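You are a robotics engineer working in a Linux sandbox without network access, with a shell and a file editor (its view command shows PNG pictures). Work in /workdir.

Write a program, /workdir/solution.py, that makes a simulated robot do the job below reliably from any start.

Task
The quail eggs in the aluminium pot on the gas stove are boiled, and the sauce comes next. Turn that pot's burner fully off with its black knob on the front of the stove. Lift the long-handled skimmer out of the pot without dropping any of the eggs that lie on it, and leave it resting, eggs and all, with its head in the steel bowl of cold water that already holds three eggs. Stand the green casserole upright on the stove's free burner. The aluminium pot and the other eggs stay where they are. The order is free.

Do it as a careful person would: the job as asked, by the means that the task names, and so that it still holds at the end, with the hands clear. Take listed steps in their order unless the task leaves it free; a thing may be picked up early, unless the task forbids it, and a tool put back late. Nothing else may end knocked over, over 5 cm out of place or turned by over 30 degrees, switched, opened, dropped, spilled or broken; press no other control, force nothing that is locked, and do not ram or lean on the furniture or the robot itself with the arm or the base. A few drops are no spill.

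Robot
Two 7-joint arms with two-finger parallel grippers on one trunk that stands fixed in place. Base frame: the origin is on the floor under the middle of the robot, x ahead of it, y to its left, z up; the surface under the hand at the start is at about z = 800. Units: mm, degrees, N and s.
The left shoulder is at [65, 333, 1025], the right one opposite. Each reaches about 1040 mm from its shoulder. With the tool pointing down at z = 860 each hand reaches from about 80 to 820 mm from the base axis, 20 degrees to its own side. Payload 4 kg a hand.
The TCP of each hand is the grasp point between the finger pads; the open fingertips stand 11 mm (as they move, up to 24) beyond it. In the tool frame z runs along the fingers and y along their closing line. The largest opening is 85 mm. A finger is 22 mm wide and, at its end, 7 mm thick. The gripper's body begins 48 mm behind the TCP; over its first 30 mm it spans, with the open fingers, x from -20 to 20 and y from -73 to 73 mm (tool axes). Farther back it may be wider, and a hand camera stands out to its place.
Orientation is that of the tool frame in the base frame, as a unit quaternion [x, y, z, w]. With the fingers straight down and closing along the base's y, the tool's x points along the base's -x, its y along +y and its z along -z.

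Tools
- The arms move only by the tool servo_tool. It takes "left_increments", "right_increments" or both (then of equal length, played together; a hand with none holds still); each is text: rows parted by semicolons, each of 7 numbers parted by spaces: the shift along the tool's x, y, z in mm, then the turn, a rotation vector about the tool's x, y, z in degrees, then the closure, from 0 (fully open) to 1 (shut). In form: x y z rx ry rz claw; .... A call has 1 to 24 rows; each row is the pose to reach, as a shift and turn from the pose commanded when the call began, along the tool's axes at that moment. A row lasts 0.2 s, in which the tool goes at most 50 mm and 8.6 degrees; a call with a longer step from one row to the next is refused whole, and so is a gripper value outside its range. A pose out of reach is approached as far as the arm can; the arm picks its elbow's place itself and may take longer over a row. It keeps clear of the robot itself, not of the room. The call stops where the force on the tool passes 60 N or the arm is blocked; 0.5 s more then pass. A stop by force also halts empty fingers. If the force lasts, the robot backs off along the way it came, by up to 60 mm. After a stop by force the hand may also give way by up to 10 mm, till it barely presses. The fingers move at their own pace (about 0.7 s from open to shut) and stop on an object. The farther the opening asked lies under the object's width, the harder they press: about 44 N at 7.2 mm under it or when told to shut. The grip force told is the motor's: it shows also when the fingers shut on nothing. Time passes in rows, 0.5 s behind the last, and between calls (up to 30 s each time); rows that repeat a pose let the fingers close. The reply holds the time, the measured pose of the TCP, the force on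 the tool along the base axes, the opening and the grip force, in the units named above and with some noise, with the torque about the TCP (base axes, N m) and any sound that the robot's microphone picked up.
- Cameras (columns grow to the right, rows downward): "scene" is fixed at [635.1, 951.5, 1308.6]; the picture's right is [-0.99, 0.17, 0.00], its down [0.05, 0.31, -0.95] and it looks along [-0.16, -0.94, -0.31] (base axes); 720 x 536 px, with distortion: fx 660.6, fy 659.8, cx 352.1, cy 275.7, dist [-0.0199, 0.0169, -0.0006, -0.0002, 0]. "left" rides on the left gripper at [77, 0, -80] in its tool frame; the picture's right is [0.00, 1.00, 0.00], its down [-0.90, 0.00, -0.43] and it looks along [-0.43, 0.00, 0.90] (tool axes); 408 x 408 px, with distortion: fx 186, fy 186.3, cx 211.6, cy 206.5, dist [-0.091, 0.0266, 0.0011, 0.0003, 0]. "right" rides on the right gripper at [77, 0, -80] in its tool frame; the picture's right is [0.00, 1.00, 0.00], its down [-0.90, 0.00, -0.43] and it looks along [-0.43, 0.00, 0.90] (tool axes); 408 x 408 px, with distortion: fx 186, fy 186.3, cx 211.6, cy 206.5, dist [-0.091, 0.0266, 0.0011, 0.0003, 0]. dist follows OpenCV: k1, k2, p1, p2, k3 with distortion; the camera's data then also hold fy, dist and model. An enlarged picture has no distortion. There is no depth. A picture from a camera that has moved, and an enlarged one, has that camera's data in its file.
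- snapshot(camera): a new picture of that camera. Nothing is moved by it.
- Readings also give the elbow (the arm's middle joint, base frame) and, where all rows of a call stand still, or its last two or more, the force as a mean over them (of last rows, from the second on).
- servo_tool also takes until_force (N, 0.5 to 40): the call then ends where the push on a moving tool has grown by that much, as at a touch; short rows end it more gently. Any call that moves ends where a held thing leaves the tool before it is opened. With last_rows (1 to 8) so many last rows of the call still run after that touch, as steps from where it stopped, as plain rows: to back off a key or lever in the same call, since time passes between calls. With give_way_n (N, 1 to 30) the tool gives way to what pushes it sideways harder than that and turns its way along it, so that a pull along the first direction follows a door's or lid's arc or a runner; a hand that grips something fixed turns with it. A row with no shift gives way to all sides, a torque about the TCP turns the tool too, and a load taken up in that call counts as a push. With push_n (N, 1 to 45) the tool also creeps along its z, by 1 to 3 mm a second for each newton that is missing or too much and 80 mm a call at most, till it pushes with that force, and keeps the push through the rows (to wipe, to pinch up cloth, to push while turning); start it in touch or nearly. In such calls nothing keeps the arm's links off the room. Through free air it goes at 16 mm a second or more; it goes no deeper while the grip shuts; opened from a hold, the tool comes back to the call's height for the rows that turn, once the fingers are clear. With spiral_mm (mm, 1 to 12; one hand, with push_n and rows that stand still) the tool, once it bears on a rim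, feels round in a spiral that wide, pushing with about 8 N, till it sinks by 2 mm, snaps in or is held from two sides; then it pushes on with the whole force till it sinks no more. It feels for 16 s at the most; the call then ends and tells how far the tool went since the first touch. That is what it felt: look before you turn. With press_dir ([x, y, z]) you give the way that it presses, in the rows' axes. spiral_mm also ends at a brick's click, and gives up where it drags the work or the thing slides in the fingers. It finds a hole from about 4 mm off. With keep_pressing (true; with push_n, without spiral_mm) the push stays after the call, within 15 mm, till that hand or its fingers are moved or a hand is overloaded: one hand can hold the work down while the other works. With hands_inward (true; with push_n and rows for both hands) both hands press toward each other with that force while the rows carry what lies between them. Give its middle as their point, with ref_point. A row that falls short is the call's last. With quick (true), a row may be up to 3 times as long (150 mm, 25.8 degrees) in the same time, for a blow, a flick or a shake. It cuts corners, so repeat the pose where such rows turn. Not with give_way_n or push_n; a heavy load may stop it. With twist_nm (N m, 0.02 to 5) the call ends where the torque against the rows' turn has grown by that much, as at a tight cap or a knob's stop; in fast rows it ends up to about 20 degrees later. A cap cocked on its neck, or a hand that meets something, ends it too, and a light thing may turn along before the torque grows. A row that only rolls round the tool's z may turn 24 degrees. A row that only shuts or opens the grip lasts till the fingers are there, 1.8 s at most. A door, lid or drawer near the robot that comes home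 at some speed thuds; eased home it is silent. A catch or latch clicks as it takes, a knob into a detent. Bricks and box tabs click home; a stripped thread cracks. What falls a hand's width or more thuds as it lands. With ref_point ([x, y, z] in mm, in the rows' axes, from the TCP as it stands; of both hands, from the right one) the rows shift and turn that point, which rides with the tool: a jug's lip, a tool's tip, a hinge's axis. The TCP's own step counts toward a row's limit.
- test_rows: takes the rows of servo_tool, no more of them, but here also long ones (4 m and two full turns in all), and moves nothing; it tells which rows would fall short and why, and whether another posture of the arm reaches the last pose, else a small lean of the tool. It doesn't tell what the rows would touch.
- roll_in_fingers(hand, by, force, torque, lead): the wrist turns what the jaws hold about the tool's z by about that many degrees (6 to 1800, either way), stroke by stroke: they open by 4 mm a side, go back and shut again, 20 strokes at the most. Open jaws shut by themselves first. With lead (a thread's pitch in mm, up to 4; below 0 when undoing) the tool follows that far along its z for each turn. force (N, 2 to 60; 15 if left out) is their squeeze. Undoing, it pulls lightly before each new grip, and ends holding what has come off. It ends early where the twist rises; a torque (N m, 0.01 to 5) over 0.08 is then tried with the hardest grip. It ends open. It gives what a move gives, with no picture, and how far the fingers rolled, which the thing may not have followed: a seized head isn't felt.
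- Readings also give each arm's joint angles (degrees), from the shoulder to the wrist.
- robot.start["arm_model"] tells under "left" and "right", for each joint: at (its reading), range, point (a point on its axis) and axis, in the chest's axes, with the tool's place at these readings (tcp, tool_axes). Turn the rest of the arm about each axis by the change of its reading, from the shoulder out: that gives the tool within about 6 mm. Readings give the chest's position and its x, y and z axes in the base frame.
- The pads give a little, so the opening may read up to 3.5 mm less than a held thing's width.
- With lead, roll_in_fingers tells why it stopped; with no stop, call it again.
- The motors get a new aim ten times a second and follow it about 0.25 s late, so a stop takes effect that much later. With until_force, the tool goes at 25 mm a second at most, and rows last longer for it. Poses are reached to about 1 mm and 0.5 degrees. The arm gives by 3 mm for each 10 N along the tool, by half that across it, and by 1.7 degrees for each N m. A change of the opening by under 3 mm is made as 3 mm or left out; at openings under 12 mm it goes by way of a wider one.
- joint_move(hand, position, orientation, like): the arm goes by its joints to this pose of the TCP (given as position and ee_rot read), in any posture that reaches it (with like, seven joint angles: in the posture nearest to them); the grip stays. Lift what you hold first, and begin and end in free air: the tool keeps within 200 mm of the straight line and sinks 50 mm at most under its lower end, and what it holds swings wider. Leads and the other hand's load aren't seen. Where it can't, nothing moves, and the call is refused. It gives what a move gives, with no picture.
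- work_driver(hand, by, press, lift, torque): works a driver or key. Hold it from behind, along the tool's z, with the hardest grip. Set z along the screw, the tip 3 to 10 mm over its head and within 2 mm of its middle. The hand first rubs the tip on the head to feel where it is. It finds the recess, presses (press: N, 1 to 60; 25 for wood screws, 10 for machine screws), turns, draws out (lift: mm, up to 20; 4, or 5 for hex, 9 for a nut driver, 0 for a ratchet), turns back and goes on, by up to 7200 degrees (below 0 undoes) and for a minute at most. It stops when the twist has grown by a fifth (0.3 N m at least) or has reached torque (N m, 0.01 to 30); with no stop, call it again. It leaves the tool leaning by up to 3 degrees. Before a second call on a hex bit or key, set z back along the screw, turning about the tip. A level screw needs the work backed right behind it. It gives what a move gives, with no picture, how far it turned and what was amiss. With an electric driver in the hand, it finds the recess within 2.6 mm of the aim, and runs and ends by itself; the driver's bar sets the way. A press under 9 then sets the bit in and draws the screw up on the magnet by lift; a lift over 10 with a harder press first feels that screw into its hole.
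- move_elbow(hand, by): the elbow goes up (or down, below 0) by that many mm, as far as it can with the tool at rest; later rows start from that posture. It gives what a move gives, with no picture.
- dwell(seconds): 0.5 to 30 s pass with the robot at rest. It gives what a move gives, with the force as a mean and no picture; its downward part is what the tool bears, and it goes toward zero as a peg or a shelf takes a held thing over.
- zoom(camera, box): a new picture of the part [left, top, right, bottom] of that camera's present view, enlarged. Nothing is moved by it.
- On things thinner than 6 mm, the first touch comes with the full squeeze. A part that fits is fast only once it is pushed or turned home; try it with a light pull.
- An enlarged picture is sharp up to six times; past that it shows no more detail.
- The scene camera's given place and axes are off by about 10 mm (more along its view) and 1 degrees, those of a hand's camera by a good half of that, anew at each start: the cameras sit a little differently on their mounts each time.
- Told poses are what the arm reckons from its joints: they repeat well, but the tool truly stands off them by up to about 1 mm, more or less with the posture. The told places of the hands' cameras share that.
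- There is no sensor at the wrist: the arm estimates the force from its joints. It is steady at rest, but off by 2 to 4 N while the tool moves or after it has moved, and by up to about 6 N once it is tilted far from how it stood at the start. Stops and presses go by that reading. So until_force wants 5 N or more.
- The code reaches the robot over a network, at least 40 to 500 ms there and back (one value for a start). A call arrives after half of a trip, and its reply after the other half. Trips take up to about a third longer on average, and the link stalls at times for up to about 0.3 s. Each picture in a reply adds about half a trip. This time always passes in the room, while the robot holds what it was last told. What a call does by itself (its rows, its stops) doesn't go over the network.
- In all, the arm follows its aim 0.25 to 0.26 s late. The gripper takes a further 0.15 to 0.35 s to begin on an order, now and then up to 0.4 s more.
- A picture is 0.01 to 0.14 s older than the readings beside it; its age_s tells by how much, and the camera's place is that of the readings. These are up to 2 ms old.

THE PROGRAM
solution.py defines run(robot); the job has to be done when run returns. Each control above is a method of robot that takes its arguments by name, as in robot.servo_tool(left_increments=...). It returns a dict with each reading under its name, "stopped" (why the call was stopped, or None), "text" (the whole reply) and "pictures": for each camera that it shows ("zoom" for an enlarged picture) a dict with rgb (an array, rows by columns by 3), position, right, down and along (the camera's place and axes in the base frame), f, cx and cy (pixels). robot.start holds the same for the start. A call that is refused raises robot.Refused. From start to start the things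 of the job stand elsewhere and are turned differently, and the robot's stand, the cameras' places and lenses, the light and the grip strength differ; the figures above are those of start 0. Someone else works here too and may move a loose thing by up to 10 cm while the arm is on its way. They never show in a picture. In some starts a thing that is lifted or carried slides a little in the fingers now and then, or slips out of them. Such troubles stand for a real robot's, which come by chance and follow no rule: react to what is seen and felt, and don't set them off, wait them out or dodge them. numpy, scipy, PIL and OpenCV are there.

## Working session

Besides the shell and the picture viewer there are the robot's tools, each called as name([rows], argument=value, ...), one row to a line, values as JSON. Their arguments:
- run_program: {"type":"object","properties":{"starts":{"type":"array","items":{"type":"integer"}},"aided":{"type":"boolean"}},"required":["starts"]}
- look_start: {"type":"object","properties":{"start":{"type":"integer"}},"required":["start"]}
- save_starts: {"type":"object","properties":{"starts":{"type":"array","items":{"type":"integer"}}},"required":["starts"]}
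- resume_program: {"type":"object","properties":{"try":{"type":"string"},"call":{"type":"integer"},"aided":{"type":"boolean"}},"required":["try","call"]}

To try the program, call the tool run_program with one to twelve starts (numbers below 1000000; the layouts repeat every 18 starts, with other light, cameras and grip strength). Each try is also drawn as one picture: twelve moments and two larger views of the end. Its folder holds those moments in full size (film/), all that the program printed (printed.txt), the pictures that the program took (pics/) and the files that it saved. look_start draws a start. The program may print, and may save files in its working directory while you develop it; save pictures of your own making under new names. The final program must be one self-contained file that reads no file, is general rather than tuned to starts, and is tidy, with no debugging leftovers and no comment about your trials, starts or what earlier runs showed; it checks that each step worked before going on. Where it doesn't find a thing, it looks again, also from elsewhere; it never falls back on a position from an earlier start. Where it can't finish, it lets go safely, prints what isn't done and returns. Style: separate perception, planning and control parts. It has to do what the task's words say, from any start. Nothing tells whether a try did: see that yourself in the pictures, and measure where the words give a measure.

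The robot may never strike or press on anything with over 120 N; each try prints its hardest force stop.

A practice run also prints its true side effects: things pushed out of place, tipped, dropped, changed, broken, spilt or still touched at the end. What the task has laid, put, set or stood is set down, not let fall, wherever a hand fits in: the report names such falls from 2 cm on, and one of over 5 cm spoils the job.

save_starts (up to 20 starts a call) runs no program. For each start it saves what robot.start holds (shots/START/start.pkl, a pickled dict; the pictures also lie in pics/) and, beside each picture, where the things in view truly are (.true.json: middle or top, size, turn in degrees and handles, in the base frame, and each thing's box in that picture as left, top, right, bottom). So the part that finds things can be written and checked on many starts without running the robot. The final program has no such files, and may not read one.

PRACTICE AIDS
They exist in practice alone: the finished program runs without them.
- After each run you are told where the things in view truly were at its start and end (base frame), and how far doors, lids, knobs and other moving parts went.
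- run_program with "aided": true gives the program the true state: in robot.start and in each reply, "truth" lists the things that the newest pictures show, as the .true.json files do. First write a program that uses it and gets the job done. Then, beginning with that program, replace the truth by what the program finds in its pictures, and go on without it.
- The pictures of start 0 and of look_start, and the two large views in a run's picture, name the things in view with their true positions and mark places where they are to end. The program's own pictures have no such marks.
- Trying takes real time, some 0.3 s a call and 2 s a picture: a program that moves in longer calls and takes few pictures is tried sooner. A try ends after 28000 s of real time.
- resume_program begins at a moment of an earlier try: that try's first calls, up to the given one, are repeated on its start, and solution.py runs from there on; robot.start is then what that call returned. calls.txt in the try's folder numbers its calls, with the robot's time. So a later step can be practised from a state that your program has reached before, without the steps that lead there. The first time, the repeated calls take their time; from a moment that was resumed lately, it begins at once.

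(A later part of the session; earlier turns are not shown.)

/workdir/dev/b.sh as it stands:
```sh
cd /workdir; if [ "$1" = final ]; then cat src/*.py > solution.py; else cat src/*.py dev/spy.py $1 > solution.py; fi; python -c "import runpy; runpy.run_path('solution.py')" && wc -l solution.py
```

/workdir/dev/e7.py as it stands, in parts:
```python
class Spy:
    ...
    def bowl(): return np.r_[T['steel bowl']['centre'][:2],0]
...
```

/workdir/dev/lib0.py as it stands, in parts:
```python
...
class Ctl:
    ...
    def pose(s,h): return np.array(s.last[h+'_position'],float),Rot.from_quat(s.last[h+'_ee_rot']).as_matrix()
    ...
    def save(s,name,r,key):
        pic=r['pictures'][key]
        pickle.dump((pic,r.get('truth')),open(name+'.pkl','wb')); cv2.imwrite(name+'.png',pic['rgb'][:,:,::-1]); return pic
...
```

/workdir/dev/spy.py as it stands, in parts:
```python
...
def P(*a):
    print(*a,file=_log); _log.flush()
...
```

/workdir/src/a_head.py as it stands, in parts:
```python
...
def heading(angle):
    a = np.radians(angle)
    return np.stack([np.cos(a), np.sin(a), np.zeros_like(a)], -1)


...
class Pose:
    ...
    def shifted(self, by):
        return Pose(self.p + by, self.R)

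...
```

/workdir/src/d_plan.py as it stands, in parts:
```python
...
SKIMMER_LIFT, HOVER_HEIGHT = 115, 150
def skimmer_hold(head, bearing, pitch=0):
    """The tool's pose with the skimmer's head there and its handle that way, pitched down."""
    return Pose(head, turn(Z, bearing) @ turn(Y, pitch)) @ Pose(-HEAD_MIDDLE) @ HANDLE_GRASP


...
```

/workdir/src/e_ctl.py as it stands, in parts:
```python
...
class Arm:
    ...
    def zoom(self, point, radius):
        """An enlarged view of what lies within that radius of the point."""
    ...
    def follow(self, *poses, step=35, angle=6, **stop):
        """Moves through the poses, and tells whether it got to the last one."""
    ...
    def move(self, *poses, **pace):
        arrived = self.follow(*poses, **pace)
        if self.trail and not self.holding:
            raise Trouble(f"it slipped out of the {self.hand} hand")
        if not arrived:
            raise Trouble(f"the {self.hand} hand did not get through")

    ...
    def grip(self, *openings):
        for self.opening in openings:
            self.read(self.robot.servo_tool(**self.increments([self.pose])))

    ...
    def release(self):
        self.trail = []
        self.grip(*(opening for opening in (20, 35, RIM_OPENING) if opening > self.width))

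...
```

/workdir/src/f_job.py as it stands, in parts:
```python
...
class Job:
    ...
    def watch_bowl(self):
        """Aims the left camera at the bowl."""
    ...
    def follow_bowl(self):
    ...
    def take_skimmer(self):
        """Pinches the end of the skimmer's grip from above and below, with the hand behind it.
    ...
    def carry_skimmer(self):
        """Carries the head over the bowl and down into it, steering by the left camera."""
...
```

```bash
cd /workdir; cat > dev/probe_rel.tpl <<'EOF'

_BEY,_H=#VAR
def skimmer_descent(place, bearing):
    return [skimmer_hold(place - heading(bearing) * beyond + Z * height, bearing, pitch)
            for beyond, height, pitch in ((0, HOVER_HEIGHT, 0), (17, 95, 9), (_BEY, _H, 9))]
def _ms(self):
    left,right=self.left,self.right
    self.watch_bowl(); self.follow_bowl(); b=self.bowl.p.copy()
    cv2.imwrite('before.png',left.zoom(b+Z*20,75).rgb[:,:,::-1].astype('uint8'))
    def sk(tag):
        t=self.robot.r.snapshot(camera='left').get('truth',[])
        e=[x['centre'] for x in t if 'egg' in x['name']]
        P('SK',tag,[(x['centre'],x['yaw'],x['tilt']) for x in t if x['name'] in('skimmer','steel bowl')],len(e))
    sk('pot'); self.take_skimmer(); sk('lifted'); self.carry_skimmer(); sk('low'); right.release(); self.robot.dwell(seconds=2); sk('free')
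    right.move(right.pose.shifted(Z*2)); right.grip(0); sk('again')
    right.follow(right.pose.shifted(Z*30),step=3); right.follow(right.pose.shifted(Z*190),step=12)
    cv2.imwrite('after.png',left.zoom(b+Z*20,75).rgb[:,:,::-1].astype('uint8'))
Job.move_skimmer=_ms
EOF
sed 's/#VAR/13,65/' dev/probe_rel.tpl > dev/probe_rel.py; sh dev/b.sh dev/probe_rel.py; grep -n "class View" -A32 src/c_see.py src/a_head.py src/b0_outline.py | head -60
```

```text
1186 solution.py
src/c_see.py:5:class View:
src/c_see.py-6-    """A hand camera's picture. mount is the error of the camera's told pose, in its own axes."""
src/c_see.py-7-
src/c_see.py-8-    def __init__(self, picture, mount, opening):
src/c_see.py-9-        self.rgb = np.asarray(picture["rgb"], np.float32)
src/c_see.py-10-        self.told = Pose(picture["position"], Rotation.from_matrix(np.column_stack(
src/c_see.py-11-            [picture["right"], picture["down"], picture["along"]])).as_matrix())
src/c_see.py-12-        self.focal = np.array([picture["f"], picture.get("fy", picture["f"])], float)
src/c_see.py-13-        self.middle = np.array([picture["cx"], picture["cy"]], float)
src/c_see.py-14-        self.dist = np.array(picture.get("dist", np.zeros(5)), float)
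src/c_see.py-15-        self.mount, self.opening = mount, opening
src/c_see.py-16-        self.light = np.log(self.rgb.mean(2) + 25)
src/c_see.py-17-
src/c_see.py-18-    @property
src/c_see.py-19-    def camera(self):
src/c_see.py-20-        return self.told.nudged(self.mount)
src/c_see.py-21-
src/c_see.py-22-    def project(self, points):
src/c_see.py-23-        """Pixels of the points, and whether they lie in the picture and clear of the gripper."""
src/c_see.py-24-        q = self.camera.inverse().at(points)
src/c_see.py-25-        x, y = np.moveaxis(np.clip(q[..., :2] / np.maximum(q[..., 2:], 1), -2, 2), -1, 0)
src/c_see.py-26-        k1, k2, p1, p2, k3 = self.dist
src/c_see.py-27-        r2 = x * x + y * y
src/c_see.py-28-        k = 1 + r2 * (k1 + r2 * (k2 + r2 * k3))
src/c_see.py-29-        pixels = np.stack([x * k + 2 * p1 * x * y + p2 * (r2 + 2 * x * x),
src/c_see.py-30-                           y * k + p1 * (r2 + 2 * y * y) + 2 * p2 * x * y], -1)
src/c_see.py-31-        pixels = pixels * self.focal + self.middle
src/c_see.py-32-        inside = np.all((pixels > 3) & (pixels < np.array(self.light.shape[::-1]) - 4), -1)
src/c_see.py-33-        aside = np.abs(x) - self.opening / 250
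src/c_see.py-34-        clear = (y < 0.12) | ((aside < -0.06) & (y < 0.62)) | ((aside > 1.5 * y) & (y < 0.45))
src/c_see.py-35-        return pixels, inside & clear & (q[..., 2] > 1)
src/c_see.py-36-
src/c_see.py-37-    def rays(self, pixels):
```

run_program(starts=[54,56,58,61,65,68], aided=true)

```text
start 54: the program ran to its end; ended at 197 s after 105 calls; force stops 0; side effects: skimmer is still touched; picture: runs/032_start54/film.png
truly, at the start (base frame, mm): left burner knob middle [539.0, 200.0, 851.0], turned to 100.0 degrees (shut 0.0, open 160.0); skimmer middle [735.0, 113.0, 1042.0], turned -121.0 degrees; steel bowl middle [412.0, 269.0, 843.0], turned -97.0 degrees; green casserole middle [352.0, -67.0, 865.0], turned -110.0 degrees; right burner top [765.0, -168.0, 928.0], turned -90.0 degrees; right burner knob middle [539.0, -168.0, 851.0], turned to 0.0 degrees (shut 0.0, open 160.0); lid middle [510.0, -400.0, 931.0], turned -100.0 degrees; quail egg middle [758.0, 222.0, 981.0], turned 59.0 degrees
truly, at the end (base frame, mm): left burner knob middle [539.0, 200.0, 851.0], turned to 0.0 degrees (shut 0.0, open 160.0); skimmer middle [398.0, 175.0, 1115.0], turned -92.0 degrees; steel bowl middle [403.0, 269.0, 843.0], turned -98.0 degrees; green casserole middle [766.0, -172.0, 993.0], turned 90.0 degrees; quail egg middle [401.0, 330.0, 1080.0], turned 74.0 degrees; quail egg middle [374.0, 322.0, 1083.0], turned 75.0 degrees; quail egg middle [429.0, 321.0, 1082.0], turned -8.0 degrees; quail egg middle [394.0, 302.0, 1072.0], turned -17.0 degrees; quail egg middle [434.0, 296.0, 1076.0], turned 139.0 degrees; quail egg middle [366.0, 292.0, 1076.0], turned 85.0 degrees; quail egg middle [389.0, 277.0, 1067.0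], turned 147.0 degrees; quail egg middle [419.0, 271.0, 1070.0], turned -129.0 degrees; right burner knob middle [539.0, -168.0, 851.0], turned to 0.0 degrees (shut 0.0, open 160.0); aluminium pot middle [765.0, 200.0, 984.0], turned -90.0 degrees; gas stove middle [736.0, 10.0, 855.0], turned -90.0 degrees
truly, parts that move: left burner knob turns from 0 (shut) to 160 (open) degrees: 100 at the start, -0 to 100 on the way, 0 at the end; right burner knob turns from 0 (shut) to 160 (open) degrees: 0 at the start, 0 to 0 on the way, 0 at the end
Done: turning the burner off.
Done: standing the casserole on the free burner.
Done: laying the skimmer in the bowl.

start 56: the program ran to its end; ended at 201 s after 103 calls; force stops 0; side effects: skimmer is still touched; picture: runs/032_start56/film.png
truly, at the start (base frame, mm): left burner knob middle [589.0, 150.0, 851.0], turned to 100.0 degrees (shut 0.0, open 160.0); skimmer middle [785.0, 63.0, 1042.0], turned -121.0 degrees; steel bowl middle [403.0, 271.0, 843.0], turned -93.0 degrees; green casserole middle [382.0, -185.0, 865.0], turned -3.0 degrees; right burner top [815.0, -218.0, 928.0], turned -90.0 degrees; right burner knob middle [589.0, -218.0, 851.0], turned to 0.0 degrees (shut 0.0, open 160.0)
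truly, at the end (base frame, mm): left burner knob middle [589.0, 150.0, 851.0], turned to 0.0 degrees (shut 0.0, open 160.0); skimmer middle [399.0, 167.0, 1117.0], turned -91.0 degrees; steel bowl middle [403.0, 271.0, 843.0], turned -93.0 degrees; green casserole middle [816.0, -215.0, 993.0], turned -90.0 degrees; quail egg middle [399.0, 322.0, 1083.0], turned 72.0 degrees; quail egg middle [428.0, 313.0, 1084.0], turned -9.0 degrees; quail egg middle [373.0, 314.0, 1086.0], turned 71.0 degrees; quail egg middle [392.0, 294.0, 1075.0], turned -21.0 degrees; quail egg middle [434.0, 289.0, 1078.0], turned 139.0 degrees; quail egg middle [365.0, 283.0, 1079.0], turned 86.0 degrees; quail egg middle [389.0, 269.0, 1070.0], turned 148.0 degrees; quail egg middle [419.0, 264.0, 1072.0], turned -131.0 degrees; right burner knob middle [589.0, -218.0, 851.0], turned to 0.0 degrees (shut 0.0, open 160.0); pestle middle [610.0, 735.0, 819.0], turned -15.0 degrees
truly, parts that move: left burner knob turns from 0 (shut) to 160 (open) degrees: 100 at the start, -0 to 100 on the way, 0 at the end; right burner knob turns from 0 (shut) to 160 (open) degrees: 0 at the start, 0 to 0 on the way, 0 at the end; top counter unit drawer slides from 0 (shut) to 475 (open) mm: 0 at the start, 0 to 0 on the way, 0 at the end; second counter unit drawer slides from 0 (shut) to 475 (open) mm: 0 at the start, 0 to 0 on the way, 0 at the end
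Done: turning the burner off.
Done: standing the casserole on the free burner.
Done: laying the skimmer in the bowl.

start 58: the program ran to its end; ended at 197 s after 105 calls; force stops 0; side effects: skimmer is still touched; picture: runs/032_start58/film.png
truly, at the start (base frame, mm): left burner knob middle [539.0, 200.0, 851.0], turned to 100.0 degrees (shut 0.0, open 160.0); skimmer middle [735.0, 113.0, 1042.0], turned -121.0 degrees; steel bowl middle [406.0, 215.0, 843.0], turned -5.0 degrees; green casserole middle [380.0, -220.0, 865.0], turned -90.0 degrees; right burner top [765.0, -168.0, 928.0], turned -90.0 degrees; right burner knob middle [539.0, -168.0, 851.0], turned to 0.0 degrees (shut 0.0, open 160.0); lid middle [510.0, -400.0, 931.0], turned -100.0 degrees; single cream carton middle [510.0, -400.0, 866.0], turned -100.0 degrees; burner cap middle [765.0, -168.0, 908.0], turned -90.0 degrees; pan support middle [772.0, -178.0, 910.0], turned -54.0 degrees
truly, at the end (base frame, mm): left burner knob middle [539.0, 200.0, 851.0], turned to 0.0 degrees (shut 0.0, open 160.0); skimmer middle [400.0, 119.0, 1116.0], turned -90.0 degrees; steel bowl middle [398.0, 213.0, 843.0], turned -6.0 degrees; green casserole middle [766.0, -174.0, 993.0], turned 113.0 degrees; quail egg middle [398.0, 273.0, 1083.0], turned 73.0 degrees; quail egg middle [427.0, 265.0, 1084.0], turned -8.0 degrees; quail egg middle [372.0, 265.0, 1086.0], turned 77.0 degrees; quail egg middle [391.0, 245.0, 1075.0], turned -18.0 degrees; quail egg middle [433.0, 241.0, 1078.0], turned 141.0 degrees; quail egg middle [364.0, 235.0, 1079.0], turned 87.0 degrees; quail egg middle [388.0, 220.0, 1069.0], turned 148.0 degrees; quail egg middle [418.0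, 216.0, 1072.0], turned -129.0 degrees; right burner knob middle [539.0, -168.0, 851.0], turned to 0.0 degrees (shut 0.0, open 160.0); lid middle [510.0, -400.0, 931.0], turned -100.0 degrees
truly, parts that move: left burner knob turns from 0 (shut) to 160 (open) degrees: 100 at the start, 0 to 100 on the way, 0 at the end; right burner knob turns from 0 (shut) to 160 (open) degrees: 0 at the start, 0 to 0 on the way, 0 at the end
Done: turning the burner off.
Done: standing the casserole on the free burner.
Done: laying the skimmer in the bowl.

start 61: the program ran to its end; ended at 209 s after 102 calls; force stops 0; side effects: skimmer is still touched; picture: runs/032_start61/film.png
truly, at the start (base frame, mm): left burner knob middle [539.0, 200.0, 851.0], turned to 100.0 degrees (shut 0.0, open 160.0); skimmer middle [735.0, 113.0, 1042.0], turned -121.0 degrees; steel bowl middle [348.0, 197.0, 843.0], turned 123.0 degrees; green casserole middle [318.0, -358.0, 865.0], turned -81.0 degrees; right burner top [765.0, -168.0, 928.0], turned -90.0 degrees; right burner knob middle [539.0, -168.0, 851.0], turned to 0.0 degrees (shut 0.0, open 160.0); lid middle [510.0, -400.0, 931.0], turned -100.0 degrees; single cream carton middle [510.0, -400.0, 866.0], turned -100.0 degrees; quail egg middle [758.0, 222.0, 981.0], turned 59.0 degrees; aluminium pot middle [765.0, 200.0, 984.0], turned -90.0 degrees; quail egg middle [772.0, 196.0, 975.0], turned 122.0 degrees; quail egg middle [777.0, 247.0, 985.0], turned 59.0 degrees; quail egg middle [787.0, 220.0, 975.0], turned -60.0 degrees; burner cap middle [765.0, -168.0, 908.0], turned -90.0 degrees; pan support middle [772.0, -178.0, 910.0], turned -54.0 degrees; quail egg middle [795.0, 177.0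, 979.0], turned -162.0 degrees
truly, at the end (base frame, mm): left burner knob middle [539.0, 200.0, 851.0], turned to 0.0 degrees (shut 0.0, open 160.0); skimmer middle [358.0, 94.0, 1117.0], turned -86.0 degrees; steel bowl middle [348.0, 197.0, 843.0], turned 123.0 degrees; green casserole middle [769.0, -169.0, 993.0], turned 90.0 degrees; quail egg middle [345.0, 248.0, 1084.0], turned 75.0 degrees; quail egg middle [374.0, 242.0, 1085.0], turned -5.0 degrees; quail egg middle [319.0, 238.0, 1087.0], turned 82.0 degrees; quail egg middle [340.0, 220.0, 1076.0], turned -15.0 degrees; quail egg middle [382.0, 218.0, 1079.0], turned 143.0 degrees; quail egg middle [314.0, 207.0, 1080.0], turned 92.0 degrees; quail egg middle [369.0, 192.0, 1073.0], turned -125.0 degrees; quail egg middle [339.0, 194.0, 1071.0], turned 153.0 degrees; right burner knob middle [539.0, -168.0, 851.0], turned to 0.0 degrees (shut 0.0, open 160.0); lid middle [510.0, -400.0, 931.0], turned -100.0 degrees
truly, parts that move: left burner knob turns from 0 (shut) to 160 (open) degrees: 100 at the start, 0 to 100 on the way, 0 at the end; right burner knob turns from 0 (shut) to 160 (open) degrees: 0 at the start, 0 to 0 on the way, 0 at the end
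Done: turning the burner off.
Done: standing the casserole on the free burner.
Done: laying the skimmer in the bowl.

start 65: the program ran to its end; ended at 218 s after 105 calls; force stops 0; side effects: skimmer is still touched; picture: runs/032_start65/film.png
truly, at the start (base frame, mm): left burner knob middle [539.0, 250.0, 851.0], turned to 100.0 degrees (shut 0.0, open 160.0); skimmer middle [735.0, 163.0, 1042.0], turned -121.0 degrees; steel bowl middle [418.0, 305.0, 843.0], turned -7.0 degrees; green casserole middle [316.0, -153.0, 865.0], turned 102.0 degrees; right burner top [765.0, -118.0, 928.0], turned -90.0 degrees; right burner knob middle [539.0, -118.0, 851.0], turned to 0.0 degrees (shut 0.0, open 160.0); lid middle [510.0, -350.0, 931.0], turned -100.0 degrees; quail egg middle [758.0, 272.0, 981.0], turned 59.0 degrees; aluminium pot middle [765.0, 250.0, 984.0], turned -90.0 degrees
truly, at the end (base frame, mm): left burner knob middle [539.0, 250.0, 851.0], turned to 0.0 degrees (shut 0.0, open 160.0); skimmer middle [402.0, 204.0, 1119.0], turned -91.0 degrees; steel bowl middle [402.0, 308.0, 843.0], turned -8.0 degrees; green casserole middle [768.0, -125.0, 993.0], turned -90.0 degrees; quail egg middle [404.0, 358.0, 1084.0], turned 69.0 degrees; quail egg middle [378.0, 351.0, 1087.0], turned 77.0 degrees; quail egg middle [433.0, 349.0, 1085.0], turned -9.0 degrees; quail egg middle [397.0, 330.0, 1076.0], turned -18.0 degrees; quail egg middle [439.0, 324.0, 1080.0], turned 142.0 degrees; quail egg middle [370.0, 321.0, 1080.0], turned 85.0 degrees; quail egg middle [393.0, 305.0, 1071.0], turned 148.0 degrees; quail egg middle [422.0, 300.0, 1074.0], turned -130.0 degrees; right burner knob middle [539.0,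 -118.0, 851.0], turned to 0.0 degrees (shut 0.0, open 160.0)
truly, parts that move: left burner knob turns from 0 (shut) to 160 (open) degrees: 100 at the start, -0 to 100 on the way, 0 at the end; right burner knob turns from 0 (shut) to 160 (open) degrees: 0 at the start, 0 to 0 on the way, 0 at the end
Done: turning the burner off.
Done: standing the casserole on the free burner.
Done: laying the skimmer in the bowl.

start 68: the program ran to its end; ended at 191 s after 106 calls; force stops 0; side effects: skimmer is still touched; picture: runs/032_start68/film.png
truly, at the start (base frame, mm): left burner knob middle [539.0, 250.0, 851.0], turned to 100.0 degrees (shut 0.0, open 160.0); skimmer middle [735.0, 163.0, 1042.0], turned -121.0 degrees; steel bowl middle [314.0, 266.0, 843.0], turned 138.0 degrees; green casserole middle [332.0, -255.0, 865.0], turned 89.0 degrees; right burner top [765.0, -118.0, 928.0], turned -90.0 degrees; right burner knob middle [539.0, -118.0, 851.0], turned to 0.0 degrees (shut 0.0, open 160.0); lid middle [510.0, -350.0, 931.0], turned -100.0 degrees; quail egg middle [758.0, 272.0, 981.0], turned 59.0 degrees; aluminium pot middle [765.0, 250.0, 984.0], turned -90.0 degrees; quail egg middle [772.0, 246.0, 975.0], turned 122.0 degrees; quail egg middle [777.0, 297.0, 985.0], turned 59.0 degrees; single cream carton middle [510.0, -350.0, 866.0], turned -100.0 degrees; quail egg middle [787.0, 270.0, 975.0], turned -60.0 degrees; quail egg middle [795.0, 227.0, 979.0], turned -162.0 degrees; pan support middle [765.0, 237.0, 910.0], turned -90.0 degrees
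truly, at the end (base frame, mm): left burner knob middle [539.0, 250.0, 851.0], turned to 0.0 degrees (shut 0.0, open 160.0); skimmer middle [330.0, 163.0, 1119.0], turned -83.0 degrees; steel bowl middle [314.0, 266.0, 843.0], turned 138.0 degrees; green casserole middle [768.0, -126.0, 993.0], turned -70.0 degrees; quail egg middle [309.0, 316.0, 1086.0], turned 80.0 degrees; quail egg middle [338.0, 312.0, 1087.0], turned -1.0 degrees; quail egg middle [283.0, 305.0, 1089.0], turned 84.0 degrees; quail egg middle [306.0, 288.0, 1078.0], turned -10.0 degrees; quail egg middle [347.0, 289.0, 1081.0], turned 147.0 degrees; quail egg middle [280.0, 274.0, 1081.0], turned 94.0 degrees; quail egg middle [336.0, 262.0, 1075.0], turned -121.0 degrees; quail egg middle [306.0, 262.0, 1072.0], turned 156.0 degrees; right burner knob middle [539.0, -118.0, 851.0], turned to 0.0 degrees (shut 0.0, open 160.0)
truly, parts that move: left burner knob turns from 0 (shut) to 160 (open) degrees: 100 at the start, -0 to 100 on the way, 0 at the end; right burner knob turns from 0 (shut) to 160 (open) degrees: 0 at the start, 0 to 0 on the way, 0 at the end
Done: turning the burner off.
Done: standing the casserole on the free burner.
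Done: laying the skimmer in the bowl.
```

```bash
cd /workdir; cat > dev/relview.py <<'EOF'
import sys,glob
from PIL import Image
rs=sorted(glob.glob(f'runs/{sys.argv[1]}_*'))
W=Image.new('RGB',(280*len(rs),560))
for i,r in enumerate(rs):
    print(r); print(''.join(l for l in open(r+'/dbg.txt') if l.startswith('SK')),end='')
    for j,f in enumerate(('before','after')):
        W.paste(Image.open(f'{r}/{f}.png').crop((40,60,368,388)).resize((280,280),Image.LANCZOS),(i*280,j*280))
W.save('dev/m.jpg',quality=92)
EOF
python3 dev/relview.py 032
```

```text
runs/032_start54
SK pot [([735.0, 113.0, 1042.0], -121.0, 3), ([403.0, 269.0, 843.0], -98.0, 0)] 0
SK lifted [([737.0, 116.0, 1163.0], -121.0, 0), ([403.0, 269.0, 843.0], -98.0, 0)] 8
SK low [([401.0, 164.0, 898.0], -91.0, 9), ([403.0, 269.0, 843.0], -98.0, 0)] 8
SK free [([396.0, 173.0, 895.0], -86.0, 14), ([403.0, 269.0, 843.0], -98.0, 0)] 8
SK again [([398.0, 175.0, 894.0], -92.0, 9), ([403.0, 269.0, 843.0], -98.0, 0)] 8
runs/032_start56
SK pot [([785.0, 63.0, 1042.0], -121.0, 3), ([403.0, 271.0, 843.0], -93.0, 0)] 0
SK lifted [([787.0, 67.0, 1164.0], -121.0, 1), ([403.0, 271.0, 843.0], -93.0, 0)] 8
SK low [([400.0, 166.0, 897.0], -91.0, 10), ([403.0, 271.0, 843.0], -93.0, 0)] 8
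SK free [([400.0, 168.0, 897.0], -90.0, 6), ([403.0, 271.0, 843.0], -93.0, 0)] 8
SK again [([400.0, 168.0, 897.0], -91.0, 9), ([403.0, 271.0, 843.0], -93.0, 0)] 8
runs/032_start58
SK pot [([735.0, 113.0, 1042.0], -121.0, 3), ([398.0, 213.0, 843.0], -6.0, 0)] 1
SK lifted [([736.0, 116.0, 1163.0], -121.0, 1), ([398.0, 213.0, 843.0], -6.0, 0)] 6
SK low [([399.0, 108.0, 898.0], -90.0, 9), ([398.0, 213.0, 843.0], -6.0, 0)] 8
SK free [([401.0, 118.0, 894.0], -91.0, 8), ([398.0, 213.0, 843.0], -6.0, 0)] 8
SK again [([400.0, 118.0, 894.0], -90.0, 9), ([398.0, 213.0, 843.0], -6.0, 0)] 8
runs/032_start61
SK pot [([735.0, 113.0, 1042.0], -121.0, 3), ([348.0, 197.0, 843.0], 123.0, 0)] 1
SK lifted [([737.0, 116.0, 1164.0], -121.0, 0), ([348.0, 197.0, 843.0], 123.0, 0)] 6
SK low [([359.0, 92.0, 897.0], -86.0, 10), ([348.0, 197.0, 843.0], 123.0, 0)] 8
SK free [([359.0, 94.0, 898.0], -87.0, 7), ([348.0, 197.0, 843.0], 123.0, 0)] 8
SK again [([358.0, 94.0, 897.0], -86.0, 9), ([348.0, 197.0, 843.0], 123.0, 0)] 8
runs/032_start65
SK pot [([735.0, 163.0, 1042.0], -121.0, 3), ([402.0, 308.0, 843.0], -8.0, 0)] 0
SK lifted [([737.0, 165.0, 1164.0], -121.0, 0), ([402.0, 308.0, 843.0], -8.0, 0)] 8
SK low [([400.0, 204.0, 897.0], -90.0, 9), ([402.0, 308.0, 843.0], -8.0, 0)] 8
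SK free [([401.0, 205.0, 897.0], -92.0, 7), ([402.0, 308.0, 843.0], -8.0, 0)] 8
SK again [([400.0, 205.0, 897.0], -91.0, 9), ([402.0, 308.0, 843.0], -8.0, 0)] 8
runs/032_start68
SK pot [([735.0, 163.0, 1042.0], -121.0, 3), ([314.0, 266.0, 843.0], 138.0, 0)] 0
SK lifted [([737.0, 166.0, 1166.0], -121.0, 1), ([314.0, 266.0, 843.0], 138.0, 0)] 7
SK low [([330.0, 162.0, 898.0], -83.0, 9), ([314.0, 266.0, 843.0], 138.0, 0)] 8
SK free [([331.0, 164.0, 898.0], -85.0, 7), ([314.0, 266.0, 843.0], 138.0, 0)] 8
SK again [([330.0, 164.0, 897.0], -83.0, 9), ([314.0, 266.0, 843.0], 138.0, 0)] 8
```

View /workdir/dev/m.jpg

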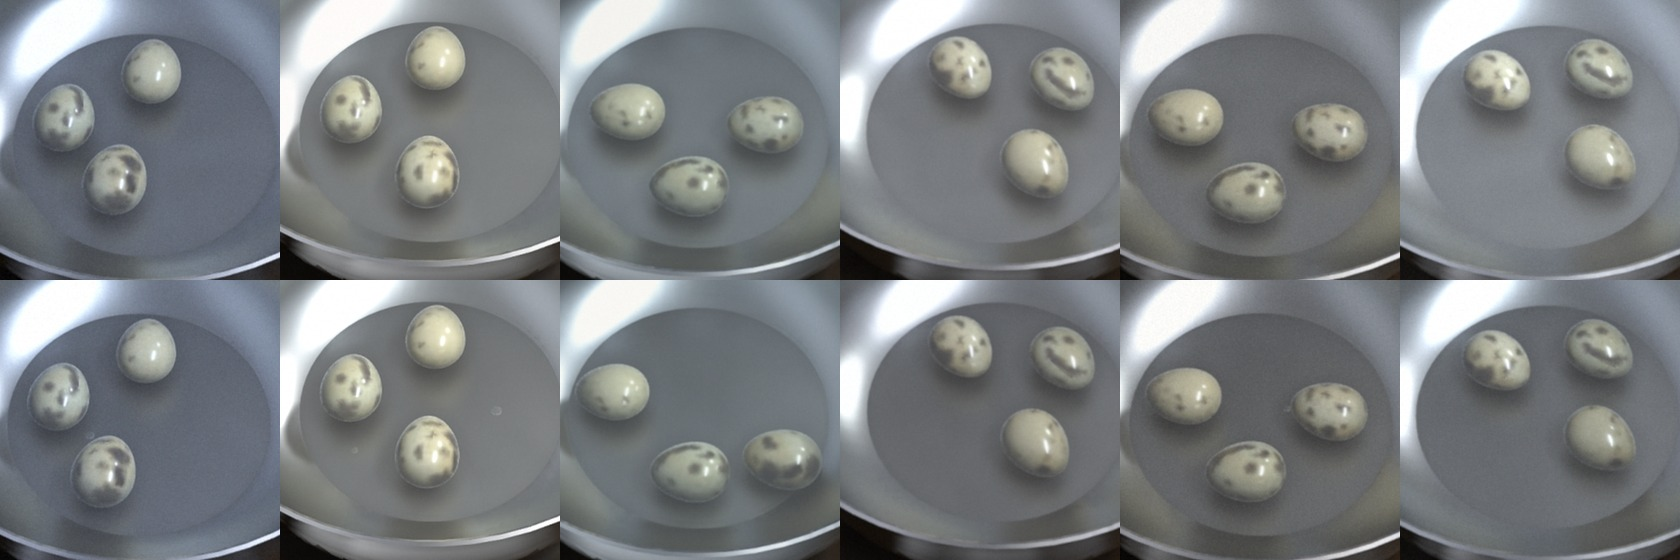

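```bash
cd /workdir; printf 'def run(robot):\n    robot.dwell(seconds=2)\n' > solution.py
```

```text
(no output)
```

resume_program(try="022_start117", call=73)

```text
start 117: the program ran to its end; ended at 144 s after 1 calls; force stops 0; side effects: quail egg was pushed out of place; quail egg was pushed out of place; skimmer is still touched; picture: runs/033_start117/film.png
truly, at the start (base frame, mm): left burner knob middle [539.0, 200.0, 851.0], turned to 100.0 degrees (shut 0.0, open 160.0); skimmer middle [735.0, 113.0, 1042.0], turned -121.0 degrees; steel bowl middle [376.0, 101.0, 843.0], turned 19.0 degrees; green casserole middle [380.0, -220.0, 865.0], turned -90.0 degrees; right burner top [765.0, -168.0, 928.0], turned -90.0 degrees; right burner knob middle [539.0, -168.0, 851.0], turned to 0.0 degrees (shut 0.0, open 160.0); lid middle [510.0, -400.0, 931.0], turned -100.0 degrees; single cream carton middle [510.0, -400.0, 866.0], turned -100.0 degrees; burner cap middle [765.0, -168.0, 908.0], turned -90.0 degrees; pan support middle [772.0, -178.0, 910.0], turned -54.0 degrees
truly, at the end (base frame, mm): left burner knob middle [539.0, 200.0, 851.0], turned to 0.0 degrees (shut 0.0, open 160.0); skimmer middle [737.0, 124.0, 1156.0], turned -119.0 degrees; steel bowl middle [376.0, 101.0, 843.0], turned 19.0 degrees; green casserole middle [769.0, -176.0, 993.0], turned 110.0 degrees; quail egg middle [794.0, 195.0, 1096.0], turned -156.0 degrees; quail egg middle [770.0, 213.0, 1094.0], turned 123.0 degrees; quail egg middle [758.0, 238.0, 1101.0], turned 57.0 degrees; quail egg middle [820.0, 210.0, 1098.0], turned 120.0 degrees; quail egg middle [785.0, 234.0, 1095.0], turned -56.0 degrees; quail egg middle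 [779.0, 262.0, 1104.0], turned 39.0 degrees; quail egg middle [827.0, 234.0, 1100.0], turned -38.0 degrees; quail egg middle [806.0, 256.0, 1099.0], turned 43.0 degrees; aluminium pot middle [765.0, 200.0, 984.0], turned -90.0 degrees; burner cap middle [765.0, -168.0, 908.0], turned -90.0 degrees; pan support middle [772.0, -178.0, 910.0], turned -54.0 degrees; gas stove middle [736.0, 10.0, 855.0], turned -90.0 degrees
truly, parts that move: left burner knob turns from 0 (shut) to 160 (open) degrees: 100 at the start, 0 to 100 on the way, 0 at the end; right burner knob turns from 0 (shut) to 160 (open) degrees: 0 at the start, 0 to 0 on the way, 0 at the end
```

resume_program(try="022_start117", call=69)

```text
start 117: the program ran to its end; ended at 136 s after 1 calls; force stops 0; side effects: none; picture: runs/034_start117/film.png
truly, at the start (base frame, mm): left burner knob middle [539.0, 200.0, 851.0], turned to 100.0 degrees (shut 0.0, open 160.0); skimmer middle [735.0, 113.0, 1042.0], turned -121.0 degrees; steel bowl middle [376.0, 101.0, 843.0], turned 19.0 degrees; green casserole middle [380.0, -220.0, 865.0], turned -90.0 degrees; right burner top [765.0, -168.0, 928.0], turned -90.0 degrees; right burner knob middle [539.0, -168.0, 851.0], turned to 0.0 degrees (shut 0.0, open 160.0); lid middle [510.0, -400.0, 931.0], turned -100.0 degrees; single cream carton middle [510.0, -400.0, 866.0], turned -100.0 degrees; burner cap middle [765.0, -168.0, 908.0], turned -90.0 degrees; pan support middle [772.0, -178.0, 910.0], turned -54.0 degrees
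truly, at the end (base frame, mm): left burner knob middle [539.0, 200.0, 851.0], turned to 0.0 degrees (shut 0.0, open 160.0); skimmer middle [735.0, 113.0, 1042.0], turned -121.0 degrees; steel bowl middle [376.0, 101.0, 843.0], turned 19.0 degrees; green casserole middle [769.0, -176.0, 993.0], turned 110.0 degrees; quail egg middle [795.0, 177.0, 979.0], turned -162.0 degrees; gas stove middle [736.0, 10.0, 855.0], turned -90.0 degrees; aluminium pot middle [765.0, 200.0, 984.0], turned -90.0 degrees; quail egg middle [772.0, 196.0, 975.0], turned 122.0 degrees; burner cap middle [765.0, -168.0, 908.0], turned -90.0 degrees; pan support middle [772.0, -178.0, 910.0], turned -54.0 degrees; quail egg middle [758.0, 222.0, 981.0], turned 59.0 degrees; quail egg middle [821.0, 192.0, 979.0], turned 115.0 degrees; quail egg middle [787.0, 220.0, 975.0], turned -60.0 degrees; quail egg middle [777.0, 247.0, 985.0], turned 59.0 degrees; pan support middle [765.0, 187.0, 910.0], turned -90.0 degrees; quail egg middle [828.0, 217.0, 980.0], turned -42.0 degrees
truly, parts that move: left burner knob turns from 0 (shut) to 160 (open) degrees: 100 at the start, 0 to 100 on the way, 0 at the end; right burner knob turns from 0 (shut) to 160 (open) degrees: 0 at the start, 0 to 0 on the way, 0 at the end
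```

```bash
cd /workdir; sed 's/#VAR/19,65/' dev/probe_rel.tpl > dev/probe_rel.py; sh dev/b.sh dev/probe_rel.py
```

```text
1186 solution.py
```

run_program(starts=[54,56,58,61,63,65], aided=true)

```text
start 54: the program ran to its end; ended at 198 s after 105 calls; force stops 0; side effects: skimmer is still touched; picture: runs/035_start54/film.png
truly, at the start (base frame, mm): left burner knob middle [539.0, 200.0, 851.0], turned to 100.0 degrees (shut 0.0, open 160.0); skimmer middle [735.0, 113.0, 1042.0], turned -121.0 degrees; steel bowl middle [412.0, 269.0, 843.0], turned -97.0 degrees; green casserole middle [352.0, -67.0, 865.0], turned -110.0 degrees; right burner top [765.0, -168.0, 928.0], turned -90.0 degrees; right burner knob middle [539.0, -168.0, 851.0], turned to 0.0 degrees (shut 0.0, open 160.0); lid middle [510.0, -400.0, 931.0], turned -100.0 degrees; quail egg middle [758.0, 222.0, 981.0], turned 59.0 degrees
truly, at the end (base frame, mm): left burner knob middle [539.0, 200.0, 851.0], turned to 0.1 degrees (shut 0.0, open 160.0); skimmer middle [403.0, 173.0, 1119.0], turned -89.0 degrees; steel bowl middle [403.0, 269.0, 843.0], turned -98.0 degrees; green casserole middle [766.0, -172.0, 993.0], turned 90.0 degrees; quail egg middle [396.0, 327.0, 1084.0], turned 75.0 degrees; quail egg middle [425.0, 320.0, 1085.0], turned -7.0 degrees; quail egg middle [371.0, 318.0, 1088.0], turned 77.0 degrees; quail egg middle [391.0, 299.0, 1077.0], turned -19.0 degrees; quail egg middle [432.0, 295.0, 1079.0], turned 140.0 degrees; quail egg middle [364.0, 288.0, 1081.0], turned 91.0 degrees; quail egg middle [388.0, 273.0, 1071.0], turned 151.0 degrees; quail egg middle [418.0, 270.0, 1074.0], turned -128.0 degrees; right burner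 knob middle [539.0, -168.0, 851.0], turned to 0.0 degrees (shut 0.0, open 160.0); aluminium pot middle [765.0, 200.0, 984.0], turned -90.0 degrees; gas stove middle [736.0, 10.0, 855.0], turned -90.0 degrees
truly, parts that move: left burner knob turns from 0 (shut) to 160 (open) degrees: 100 at the start, -0 to 100 on the way, 0.1 at the end; right burner knob turns from 0 (shut) to 160 (open) degrees: 0 at the start, 0 to 0 on the way, 0 at the end
Done: turning the burner off.
Done: standing the casserole on the free burner.
Done: laying the skimmer in the bowl.

start 56: the program ran to its end; ended at 200 s after 99 calls; force stops 0; side effects: skimmer is still touched; picture: runs/035_start56/film.png
truly, at the start (base frame, mm): left burner knob middle [589.0, 150.0, 851.0], turned to 100.0 degrees (shut 0.0, open 160.0); skimmer middle [785.0, 63.0, 1042.0], turned -121.0 degrees; steel bowl middle [403.0, 271.0, 843.0], turned -93.0 degrees; green casserole middle [382.0, -185.0, 865.0], turned -3.0 degrees; right burner top [815.0, -218.0, 928.0], turned -90.0 degrees; right burner knob middle [589.0, -218.0, 851.0], turned to 0.0 degrees (shut 0.0, open 160.0)
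truly, at the end (base frame, mm): left burner knob middle [589.0, 150.0, 851.0], turned to 0.0 degrees (shut 0.0, open 160.0); skimmer middle [401.0, 173.0, 1117.0], turned -90.0 degrees; steel bowl middle [403.0, 271.0, 843.0], turned -93.0 degrees; green casserole middle [817.0, -215.0, 993.0], turned -96.0 degrees; quail egg middle [399.0, 328.0, 1083.0], turned 71.0 degrees; quail egg middle [428.0, 319.0, 1083.0], turned -10.0 degrees; quail egg middle [373.0, 319.0, 1086.0], turned 74.0 degrees; quail egg middle [393.0, 299.0, 1075.0], turned -21.0 degrees; quail egg middle [434.0, 295.0, 1078.0], turned 138.0 degrees; quail egg middle [366.0, 289.0, 1079.0], turned 88.0 degrees; quail egg middle [389.0, 274.0, 1069.0], turned 150.0 degrees; quail egg middle [419.0, 270.0, 1072.0], turned -129.0 degrees; right burner knob middle [589.0, -218.0, 851.0], turned to 0.0 degrees (shut 0.0, open 160.0); pestle middle [610.0, 735.0, 819.0], turned -15.0 degrees
truly, parts that move: left burner knob turns from 0 (shut) to 160 (open) degrees: 100 at the start, -0 to 100 on the way, 0 at the end; right burner knob turns from 0 (shut) to 160 (open) degrees: 0 at the start, 0 to 0 on the way, 0 at the end; top counter unit drawer slides from 0 (shut) to 475 (open) mm: 0 at the start, 0 to 0 on the way, 0 at the end; second counter unit drawer slides from 0 (shut) to 475 (open) mm: 0 at the start, 0 to 0 on the way, 0 at the end
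Done: turning the burner off.
Done: standing the casserole on the free burner.
Done: laying the skimmer in the bowl.

start 58: the program ran to its end; ended at 193 s after 105 calls; force stops 0; side effects: skimmer is still touched; picture: runs/035_start58/film.png
truly, at the start (base frame, mm): left burner knob middle [539.0, 200.0, 851.0], turned to 100.0 degrees (shut 0.0, open 160.0); skimmer middle [735.0, 113.0, 1042.0], turned -121.0 degrees; steel bowl middle [406.0, 215.0, 843.0], turned -5.0 degrees; green casserole middle [380.0, -220.0, 865.0], turned -90.0 degrees; right burner top [765.0, -168.0, 928.0], turned -90.0 degrees; right burner knob middle [539.0, -168.0, 851.0], turned to 0.0 degrees (shut 0.0, open 160.0); lid middle [510.0, -400.0, 931.0], turned -100.0 degrees; single cream carton middle [510.0, -400.0, 866.0], turned -100.0 degrees; burner cap middle [765.0, -168.0, 908.0], turned -90.0 degrees; pan support middle [772.0, -178.0, 910.0], turned -54.0 degrees
truly, at the end (base frame, mm): left burner knob middle [539.0, 200.0, 851.0], turned to 0.0 degrees (shut 0.0, open 160.0); skimmer middle [398.0, 114.0, 1117.0], turned -91.0 degrees; steel bowl middle [398.0, 214.0, 843.0], turned -6.0 degrees; green casserole middle [765.0, -172.0, 993.0], turned 114.0 degrees; quail egg middle [399.0, 269.0, 1083.0], turned 70.0 degrees; quail egg middle [373.0, 261.0, 1086.0], turned 75.0 degrees; quail egg middle [428.0, 260.0, 1083.0], turned -9.0 degrees; quail egg middle [392.0, 241.0, 1074.0], turned -23.0 degrees; quail egg middle [434.0, 236.0, 1078.0], turned 138.0 degrees; quail egg middle [365.0, 231.0, 1078.0], turned 87.0 degrees; quail egg middle [389.0, 216.0, 1069.0], turned 148.0 degrees; quail egg middle [418.0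, 211.0, 1072.0], turned -130.0 degrees; right burner knob middle [539.0, -168.0, 851.0], turned to 0.0 degrees (shut 0.0, open 160.0); lid middle [510.0, -400.0, 931.0], turned -100.0 degrees
truly, parts that move: left burner knob turns from 0 (shut) to 160 (open) degrees: 100 at the start, -0 to 100 on the way, 0 at the end; right burner knob turns from 0 (shut) to 160 (open) degrees: 0 at the start, 0 to 0 on the way, 0 at the end
Done: turning the burner off.
Done: standing the casserole on the free burner.
Done: laying the skimmer in the bowl.

start 61: the program ran to its end; ended at 206 s after 98 calls; force stops 0; side effects: skimmer is still touched; picture: runs/035_start61/film.png
truly, at the start (base frame, mm): left burner knob middle [539.0, 200.0, 851.0], turned to 100.0 degrees (shut 0.0, open 160.0); skimmer middle [735.0, 113.0, 1042.0], turned -121.0 degrees; steel bowl middle [348.0, 197.0, 843.0], turned 123.0 degrees; green casserole middle [318.0, -358.0, 865.0], turned -81.0 degrees; right burner top [765.0, -168.0, 928.0], turned -90.0 degrees; right burner knob middle [539.0, -168.0, 851.0], turned to 0.0 degrees (shut 0.0, open 160.0); lid middle [510.0, -400.0, 931.0], turned -100.0 degrees; single cream carton middle [510.0, -400.0, 866.0], turned -100.0 degrees; quail egg middle [758.0, 222.0, 981.0], turned 59.0 degrees; aluminium pot middle [765.0, 200.0, 984.0], turned -90.0 degrees; quail egg middle [772.0, 196.0, 975.0], turned 122.0 degrees; quail egg middle [777.0, 247.0, 985.0], turned 59.0 degrees; quail egg middle [787.0, 220.0, 975.0], turned -60.0 degrees; burner cap middle [765.0, -168.0, 908.0], turned -90.0 degrees; pan support middle [772.0, -178.0, 910.0], turned -54.0 degrees; quail egg middle [795.0, 177.0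, 979.0], turned -162.0 degrees
truly, at the end (base frame, mm): left burner knob middle [539.0, 200.0, 851.0], turned to 0.0 degrees (shut 0.0, open 160.0); skimmer middle [355.0, 98.0, 1117.0], turned -86.0 degrees; steel bowl middle [348.0, 197.0, 843.0], turned 123.0 degrees; green casserole middle [768.0, -163.0, 993.0], turned 88.0 degrees; quail egg middle [342.0, 252.0, 1082.0], turned 77.0 degrees; quail egg middle [371.0, 246.0, 1083.0], turned -4.0 degrees; quail egg middle [317.0, 242.0, 1085.0], turned 82.0 degrees; quail egg middle [338.0, 223.0, 1074.0], turned -15.0 degrees; quail egg middle [380.0, 222.0, 1078.0], turned 149.0 degrees; quail egg middle [312.0, 211.0, 1078.0], turned 90.0 degrees; quail egg middle [366.0, 196.0, 1072.0], turned -124.0 degrees; quail egg middle [336.0, 198.0, 1069.0], turned 153.0 degrees; right burner knob middle [539.0, -168.0, 851.0], turned to 0.0 degrees (shut 0.0, open 160.0); lid middle [510.0, -400.0, 931.0], turned -100.0 degrees
truly, parts that move: left burner knob turns from 0 (shut) to 160 (open) degrees: 100 at the start, -0 to 100 on the way, 0 at the end; right burner knob turns from 0 (shut) to 160 (open) degrees: 0 at the start, 0 to 0 on the way, 0 at the end
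Done: turning the burner off.
Done: standing the casserole on the free burner.
Done: laying the skimmer in the bowl.

start 63: the program ran to its end; ended at 226 s after 115 calls; force stops 0; side effects: skimmer is still touched; picture: runs/035_start63/film.png
truly, at the start (base frame, mm): left burner knob middle [539.0, 200.0, 851.0], turned to 100.0 degrees (shut 0.0, open 160.0); skimmer middle [735.0, 113.0, 1042.0], turned -121.0 degrees; steel bowl middle [376.0, 101.0, 843.0], turned 19.0 degrees; green casserole middle [380.0, -220.0, 865.0], turned -90.0 degrees; right burner top [765.0, -168.0, 928.0], turned -90.0 degrees; right burner knob middle [539.0, -168.0, 851.0], turned to 0.0 degrees (shut 0.0, open 160.0); lid middle [510.0, -400.0, 931.0], turned -100.0 degrees
truly, at the end (base frame, mm): left burner knob middle [539.0, 200.0, 851.0], turned to 0.0 degrees (shut 0.0, open 160.0); skimmer middle [379.0, 5.0, 1118.0], turned -87.0 degrees; steel bowl middle [376.0, 101.0, 843.0], turned 19.0 degrees; green casserole middle [767.0, -167.0, 993.0], turned 90.0 degrees; quail egg middle [369.0, 159.0, 1084.0], turned 77.0 degrees; quail egg middle [398.0, 153.0, 1085.0], turned -5.0 degrees; quail egg middle [343.0, 149.0, 1087.0], turned 82.0 degrees; quail egg middle [365.0, 130.0, 1076.0], turned -13.0 degrees; quail egg middle [405.0, 129.0, 1079.0], turned 150.0 degrees; quail egg middle [338.0, 119.0, 1079.0], turned 88.0 degrees; quail egg middle [362.0, 105.0, 1071.0], turned 152.0 degrees; quail egg middle [392.0, 102.0, 1074.0], turned -124.0 degrees; right burner knob middle [539.0, -168.0, 851.0], turned to 0.0 degrees (shut 0.0, open 160.0); lid middle [510.0, -400.0, 931.0], turned -100.0 degrees; single cream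 carton middle [510.0, -400.0, 866.0], turned -100.0 degrees; aluminium pot middle [765.0, 200.0, 984.0], turned -90.0 degrees
truly, parts that move: left burner knob turns from 0 (shut) to 160 (open) degrees: 100 at the start, -0 to 100 on the way, 0 at the end; right burner knob turns from 0 (shut) to 160 (open) degrees: 0 at the start, 0 to 0 on the way, 0 at the end
Done: turning the burner off.
Letting go and backing off: the casserole was lost from sight.
Done: standing the casserole on the free burner.
Done: laying the skimmer in the bowl.

start 65: the program ran to its end; ended at 215 s after 105 calls; force stops 0; side effects: skimmer is still touched; picture: runs/035_start65/film.png
truly, at the start (base frame, mm): left burner knob middle [539.0, 250.0, 851.0], turned to 100.0 degrees (shut 0.0, open 160.0); skimmer middle [735.0, 163.0, 1042.0], turned -121.0 degrees; steel bowl middle [418.0, 305.0, 843.0], turned -7.0 degrees; green casserole middle [316.0, -153.0, 865.0], turned 102.0 degrees; right burner top [765.0, -118.0, 928.0], turned -90.0 degrees; right burner knob middle [539.0, -118.0, 851.0], turned to 0.0 degrees (shut 0.0, open 160.0); lid middle [510.0, -350.0, 931.0], turned -100.0 degrees; quail egg middle [758.0, 272.0, 981.0], turned 59.0 degrees; aluminium pot middle [765.0, 250.0, 984.0], turned -90.0 degrees
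truly, at the end (base frame, mm): left burner knob middle [539.0, 250.0, 851.0], turned to 0.0 degrees (shut 0.0, open 160.0); skimmer middle [403.0, 214.0, 1117.0], turned -92.0 degrees; steel bowl middle [402.0, 308.0, 843.0], turned -8.0 degrees; green casserole middle [768.0, -125.0, 993.0], turned -90.0 degrees; quail egg middle [407.0, 369.0, 1083.0], turned 66.0 degrees; quail egg middle [380.0, 361.0, 1087.0], turned 72.0 degrees; quail egg middle [435.0, 359.0, 1084.0], turned -12.0 degrees; quail egg middle [399.0, 341.0, 1075.0], turned -22.0 degrees; quail egg middle [441.0, 334.0, 1079.0], turned 139.0 degrees; quail egg middle [372.0, 331.0, 1079.0], turned 85.0 degrees; quail egg middle [395.0, 316.0, 1070.0], turned 147.0 degrees; quail egg middle [425.0, 310.0, 1073.0], turned -132.0 degrees; right burner knob middle [539.0, -118.0, 851.0], turned to 0.0 degrees (shut 0.0, open 160.0); aluminium pot middle [765.0, 250.0, 984.0], turned -90.0 degrees; gas stove middle [736.0, 60.0, 855.0], turned -90.0 degrees
truly, parts that move: left burner knob turns from 0 (shut) to 160 (open) degrees: 100 at the start, -0 to 100 on the way, 0 at the end; right burner knob turns from 0 (shut) to 160 (open) degrees: 0 at the start, 0 to 0 on the way, 0 at the end
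Done: turning the burner off.
Done: standing the casserole on the free burner.
Done: laying the skimmer in the bowl.
```

```bash
cd /workdir; python3 dev/relview.py 035 | grep -v "SK pot\|SK again"; grep -c STOP runs/035*/dbg.txt
```

```text
runs/035_start54
SK lifted [([736.0, 118.0, 1163.0], -121.0, 0), ([403.0, 269.0, 843.0], -98.0, 0)] 8
SK low [([403.0, 171.0, 897.0], -90.0, 9), ([403.0, 269.0, 843.0], -98.0, 0)] 8
SK free [([402.0, 172.0, 895.0], -88.0, 7), ([403.0, 269.0, 843.0], -98.0, 0)] 8
runs/035_start56
SK lifted [([786.0, 65.0, 1164.0], -121.0, 1), ([403.0, 271.0, 843.0], -93.0, 0)] 8
SK low [([402.0, 173.0, 896.0], -91.0, 9), ([403.0, 271.0, 843.0], -93.0, 0)] 8
SK free [([401.0, 173.0, 895.0], -90.0, 8), ([403.0, 271.0, 843.0], -93.0, 0)] 8
runs/035_start58
SK lifted [([737.0, 115.0, 1163.0], -121.0, 1), ([398.0, 214.0, 843.0], -6.0, 0)] 6
SK low [([398.0, 114.0, 896.0], -91.0, 9), ([398.0, 214.0, 843.0], -6.0, 0)] 8
SK free [([399.0, 115.0, 895.0], -92.0, 7), ([398.0, 214.0, 843.0], -6.0, 0)] 8
runs/035_start61
SK lifted [([736.0, 117.0, 1164.0], -121.0, 0), ([348.0, 197.0, 843.0], 123.0, 0)] 6
SK low [([355.0, 98.0, 896.0], -86.0, 9), ([348.0, 197.0, 843.0], 123.0, 0)] 8
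SK free [([357.0, 99.0, 896.0], -91.0, 11), ([348.0, 197.0, 843.0], 123.0, 0)] 8
runs/035_start63
SK lifted [([737.0, 115.0, 1165.0], -121.0, 0), ([376.0, 101.0, 843.0], 19.0, 0)] 8
SK low [([379.0, 2.0, 897.0], -87.0, 9), ([376.0, 101.0, 843.0], 19.0, 0)] 8
SK free [([380.0, 4.0, 895.0], -88.0, 8), ([376.0, 101.0, 843.0], 19.0, 0)] 8
runs/035_start65
SK lifted [([737.0, 165.0, 1163.0], -121.0, 0), ([402.0, 308.0, 843.0], -8.0, 0)] 8
SK low [([401.0, 209.0, 897.0], -90.0, 9), ([402.0, 308.0, 843.0], -8.0, 0)] 8
SK free [([403.0, 214.0, 894.0], -93.0, 8), ([402.0, 308.0, 843.0], -8.0, 0)] 8
runs/035_start54/dbg.txt:1
runs/035_start56/dbg.txt:1
runs/035_start58/dbg.txt:1
runs/035_start61/dbg.txt:0
runs/035_start63/dbg.txt:1
runs/035_start65/dbg.txt:0
```

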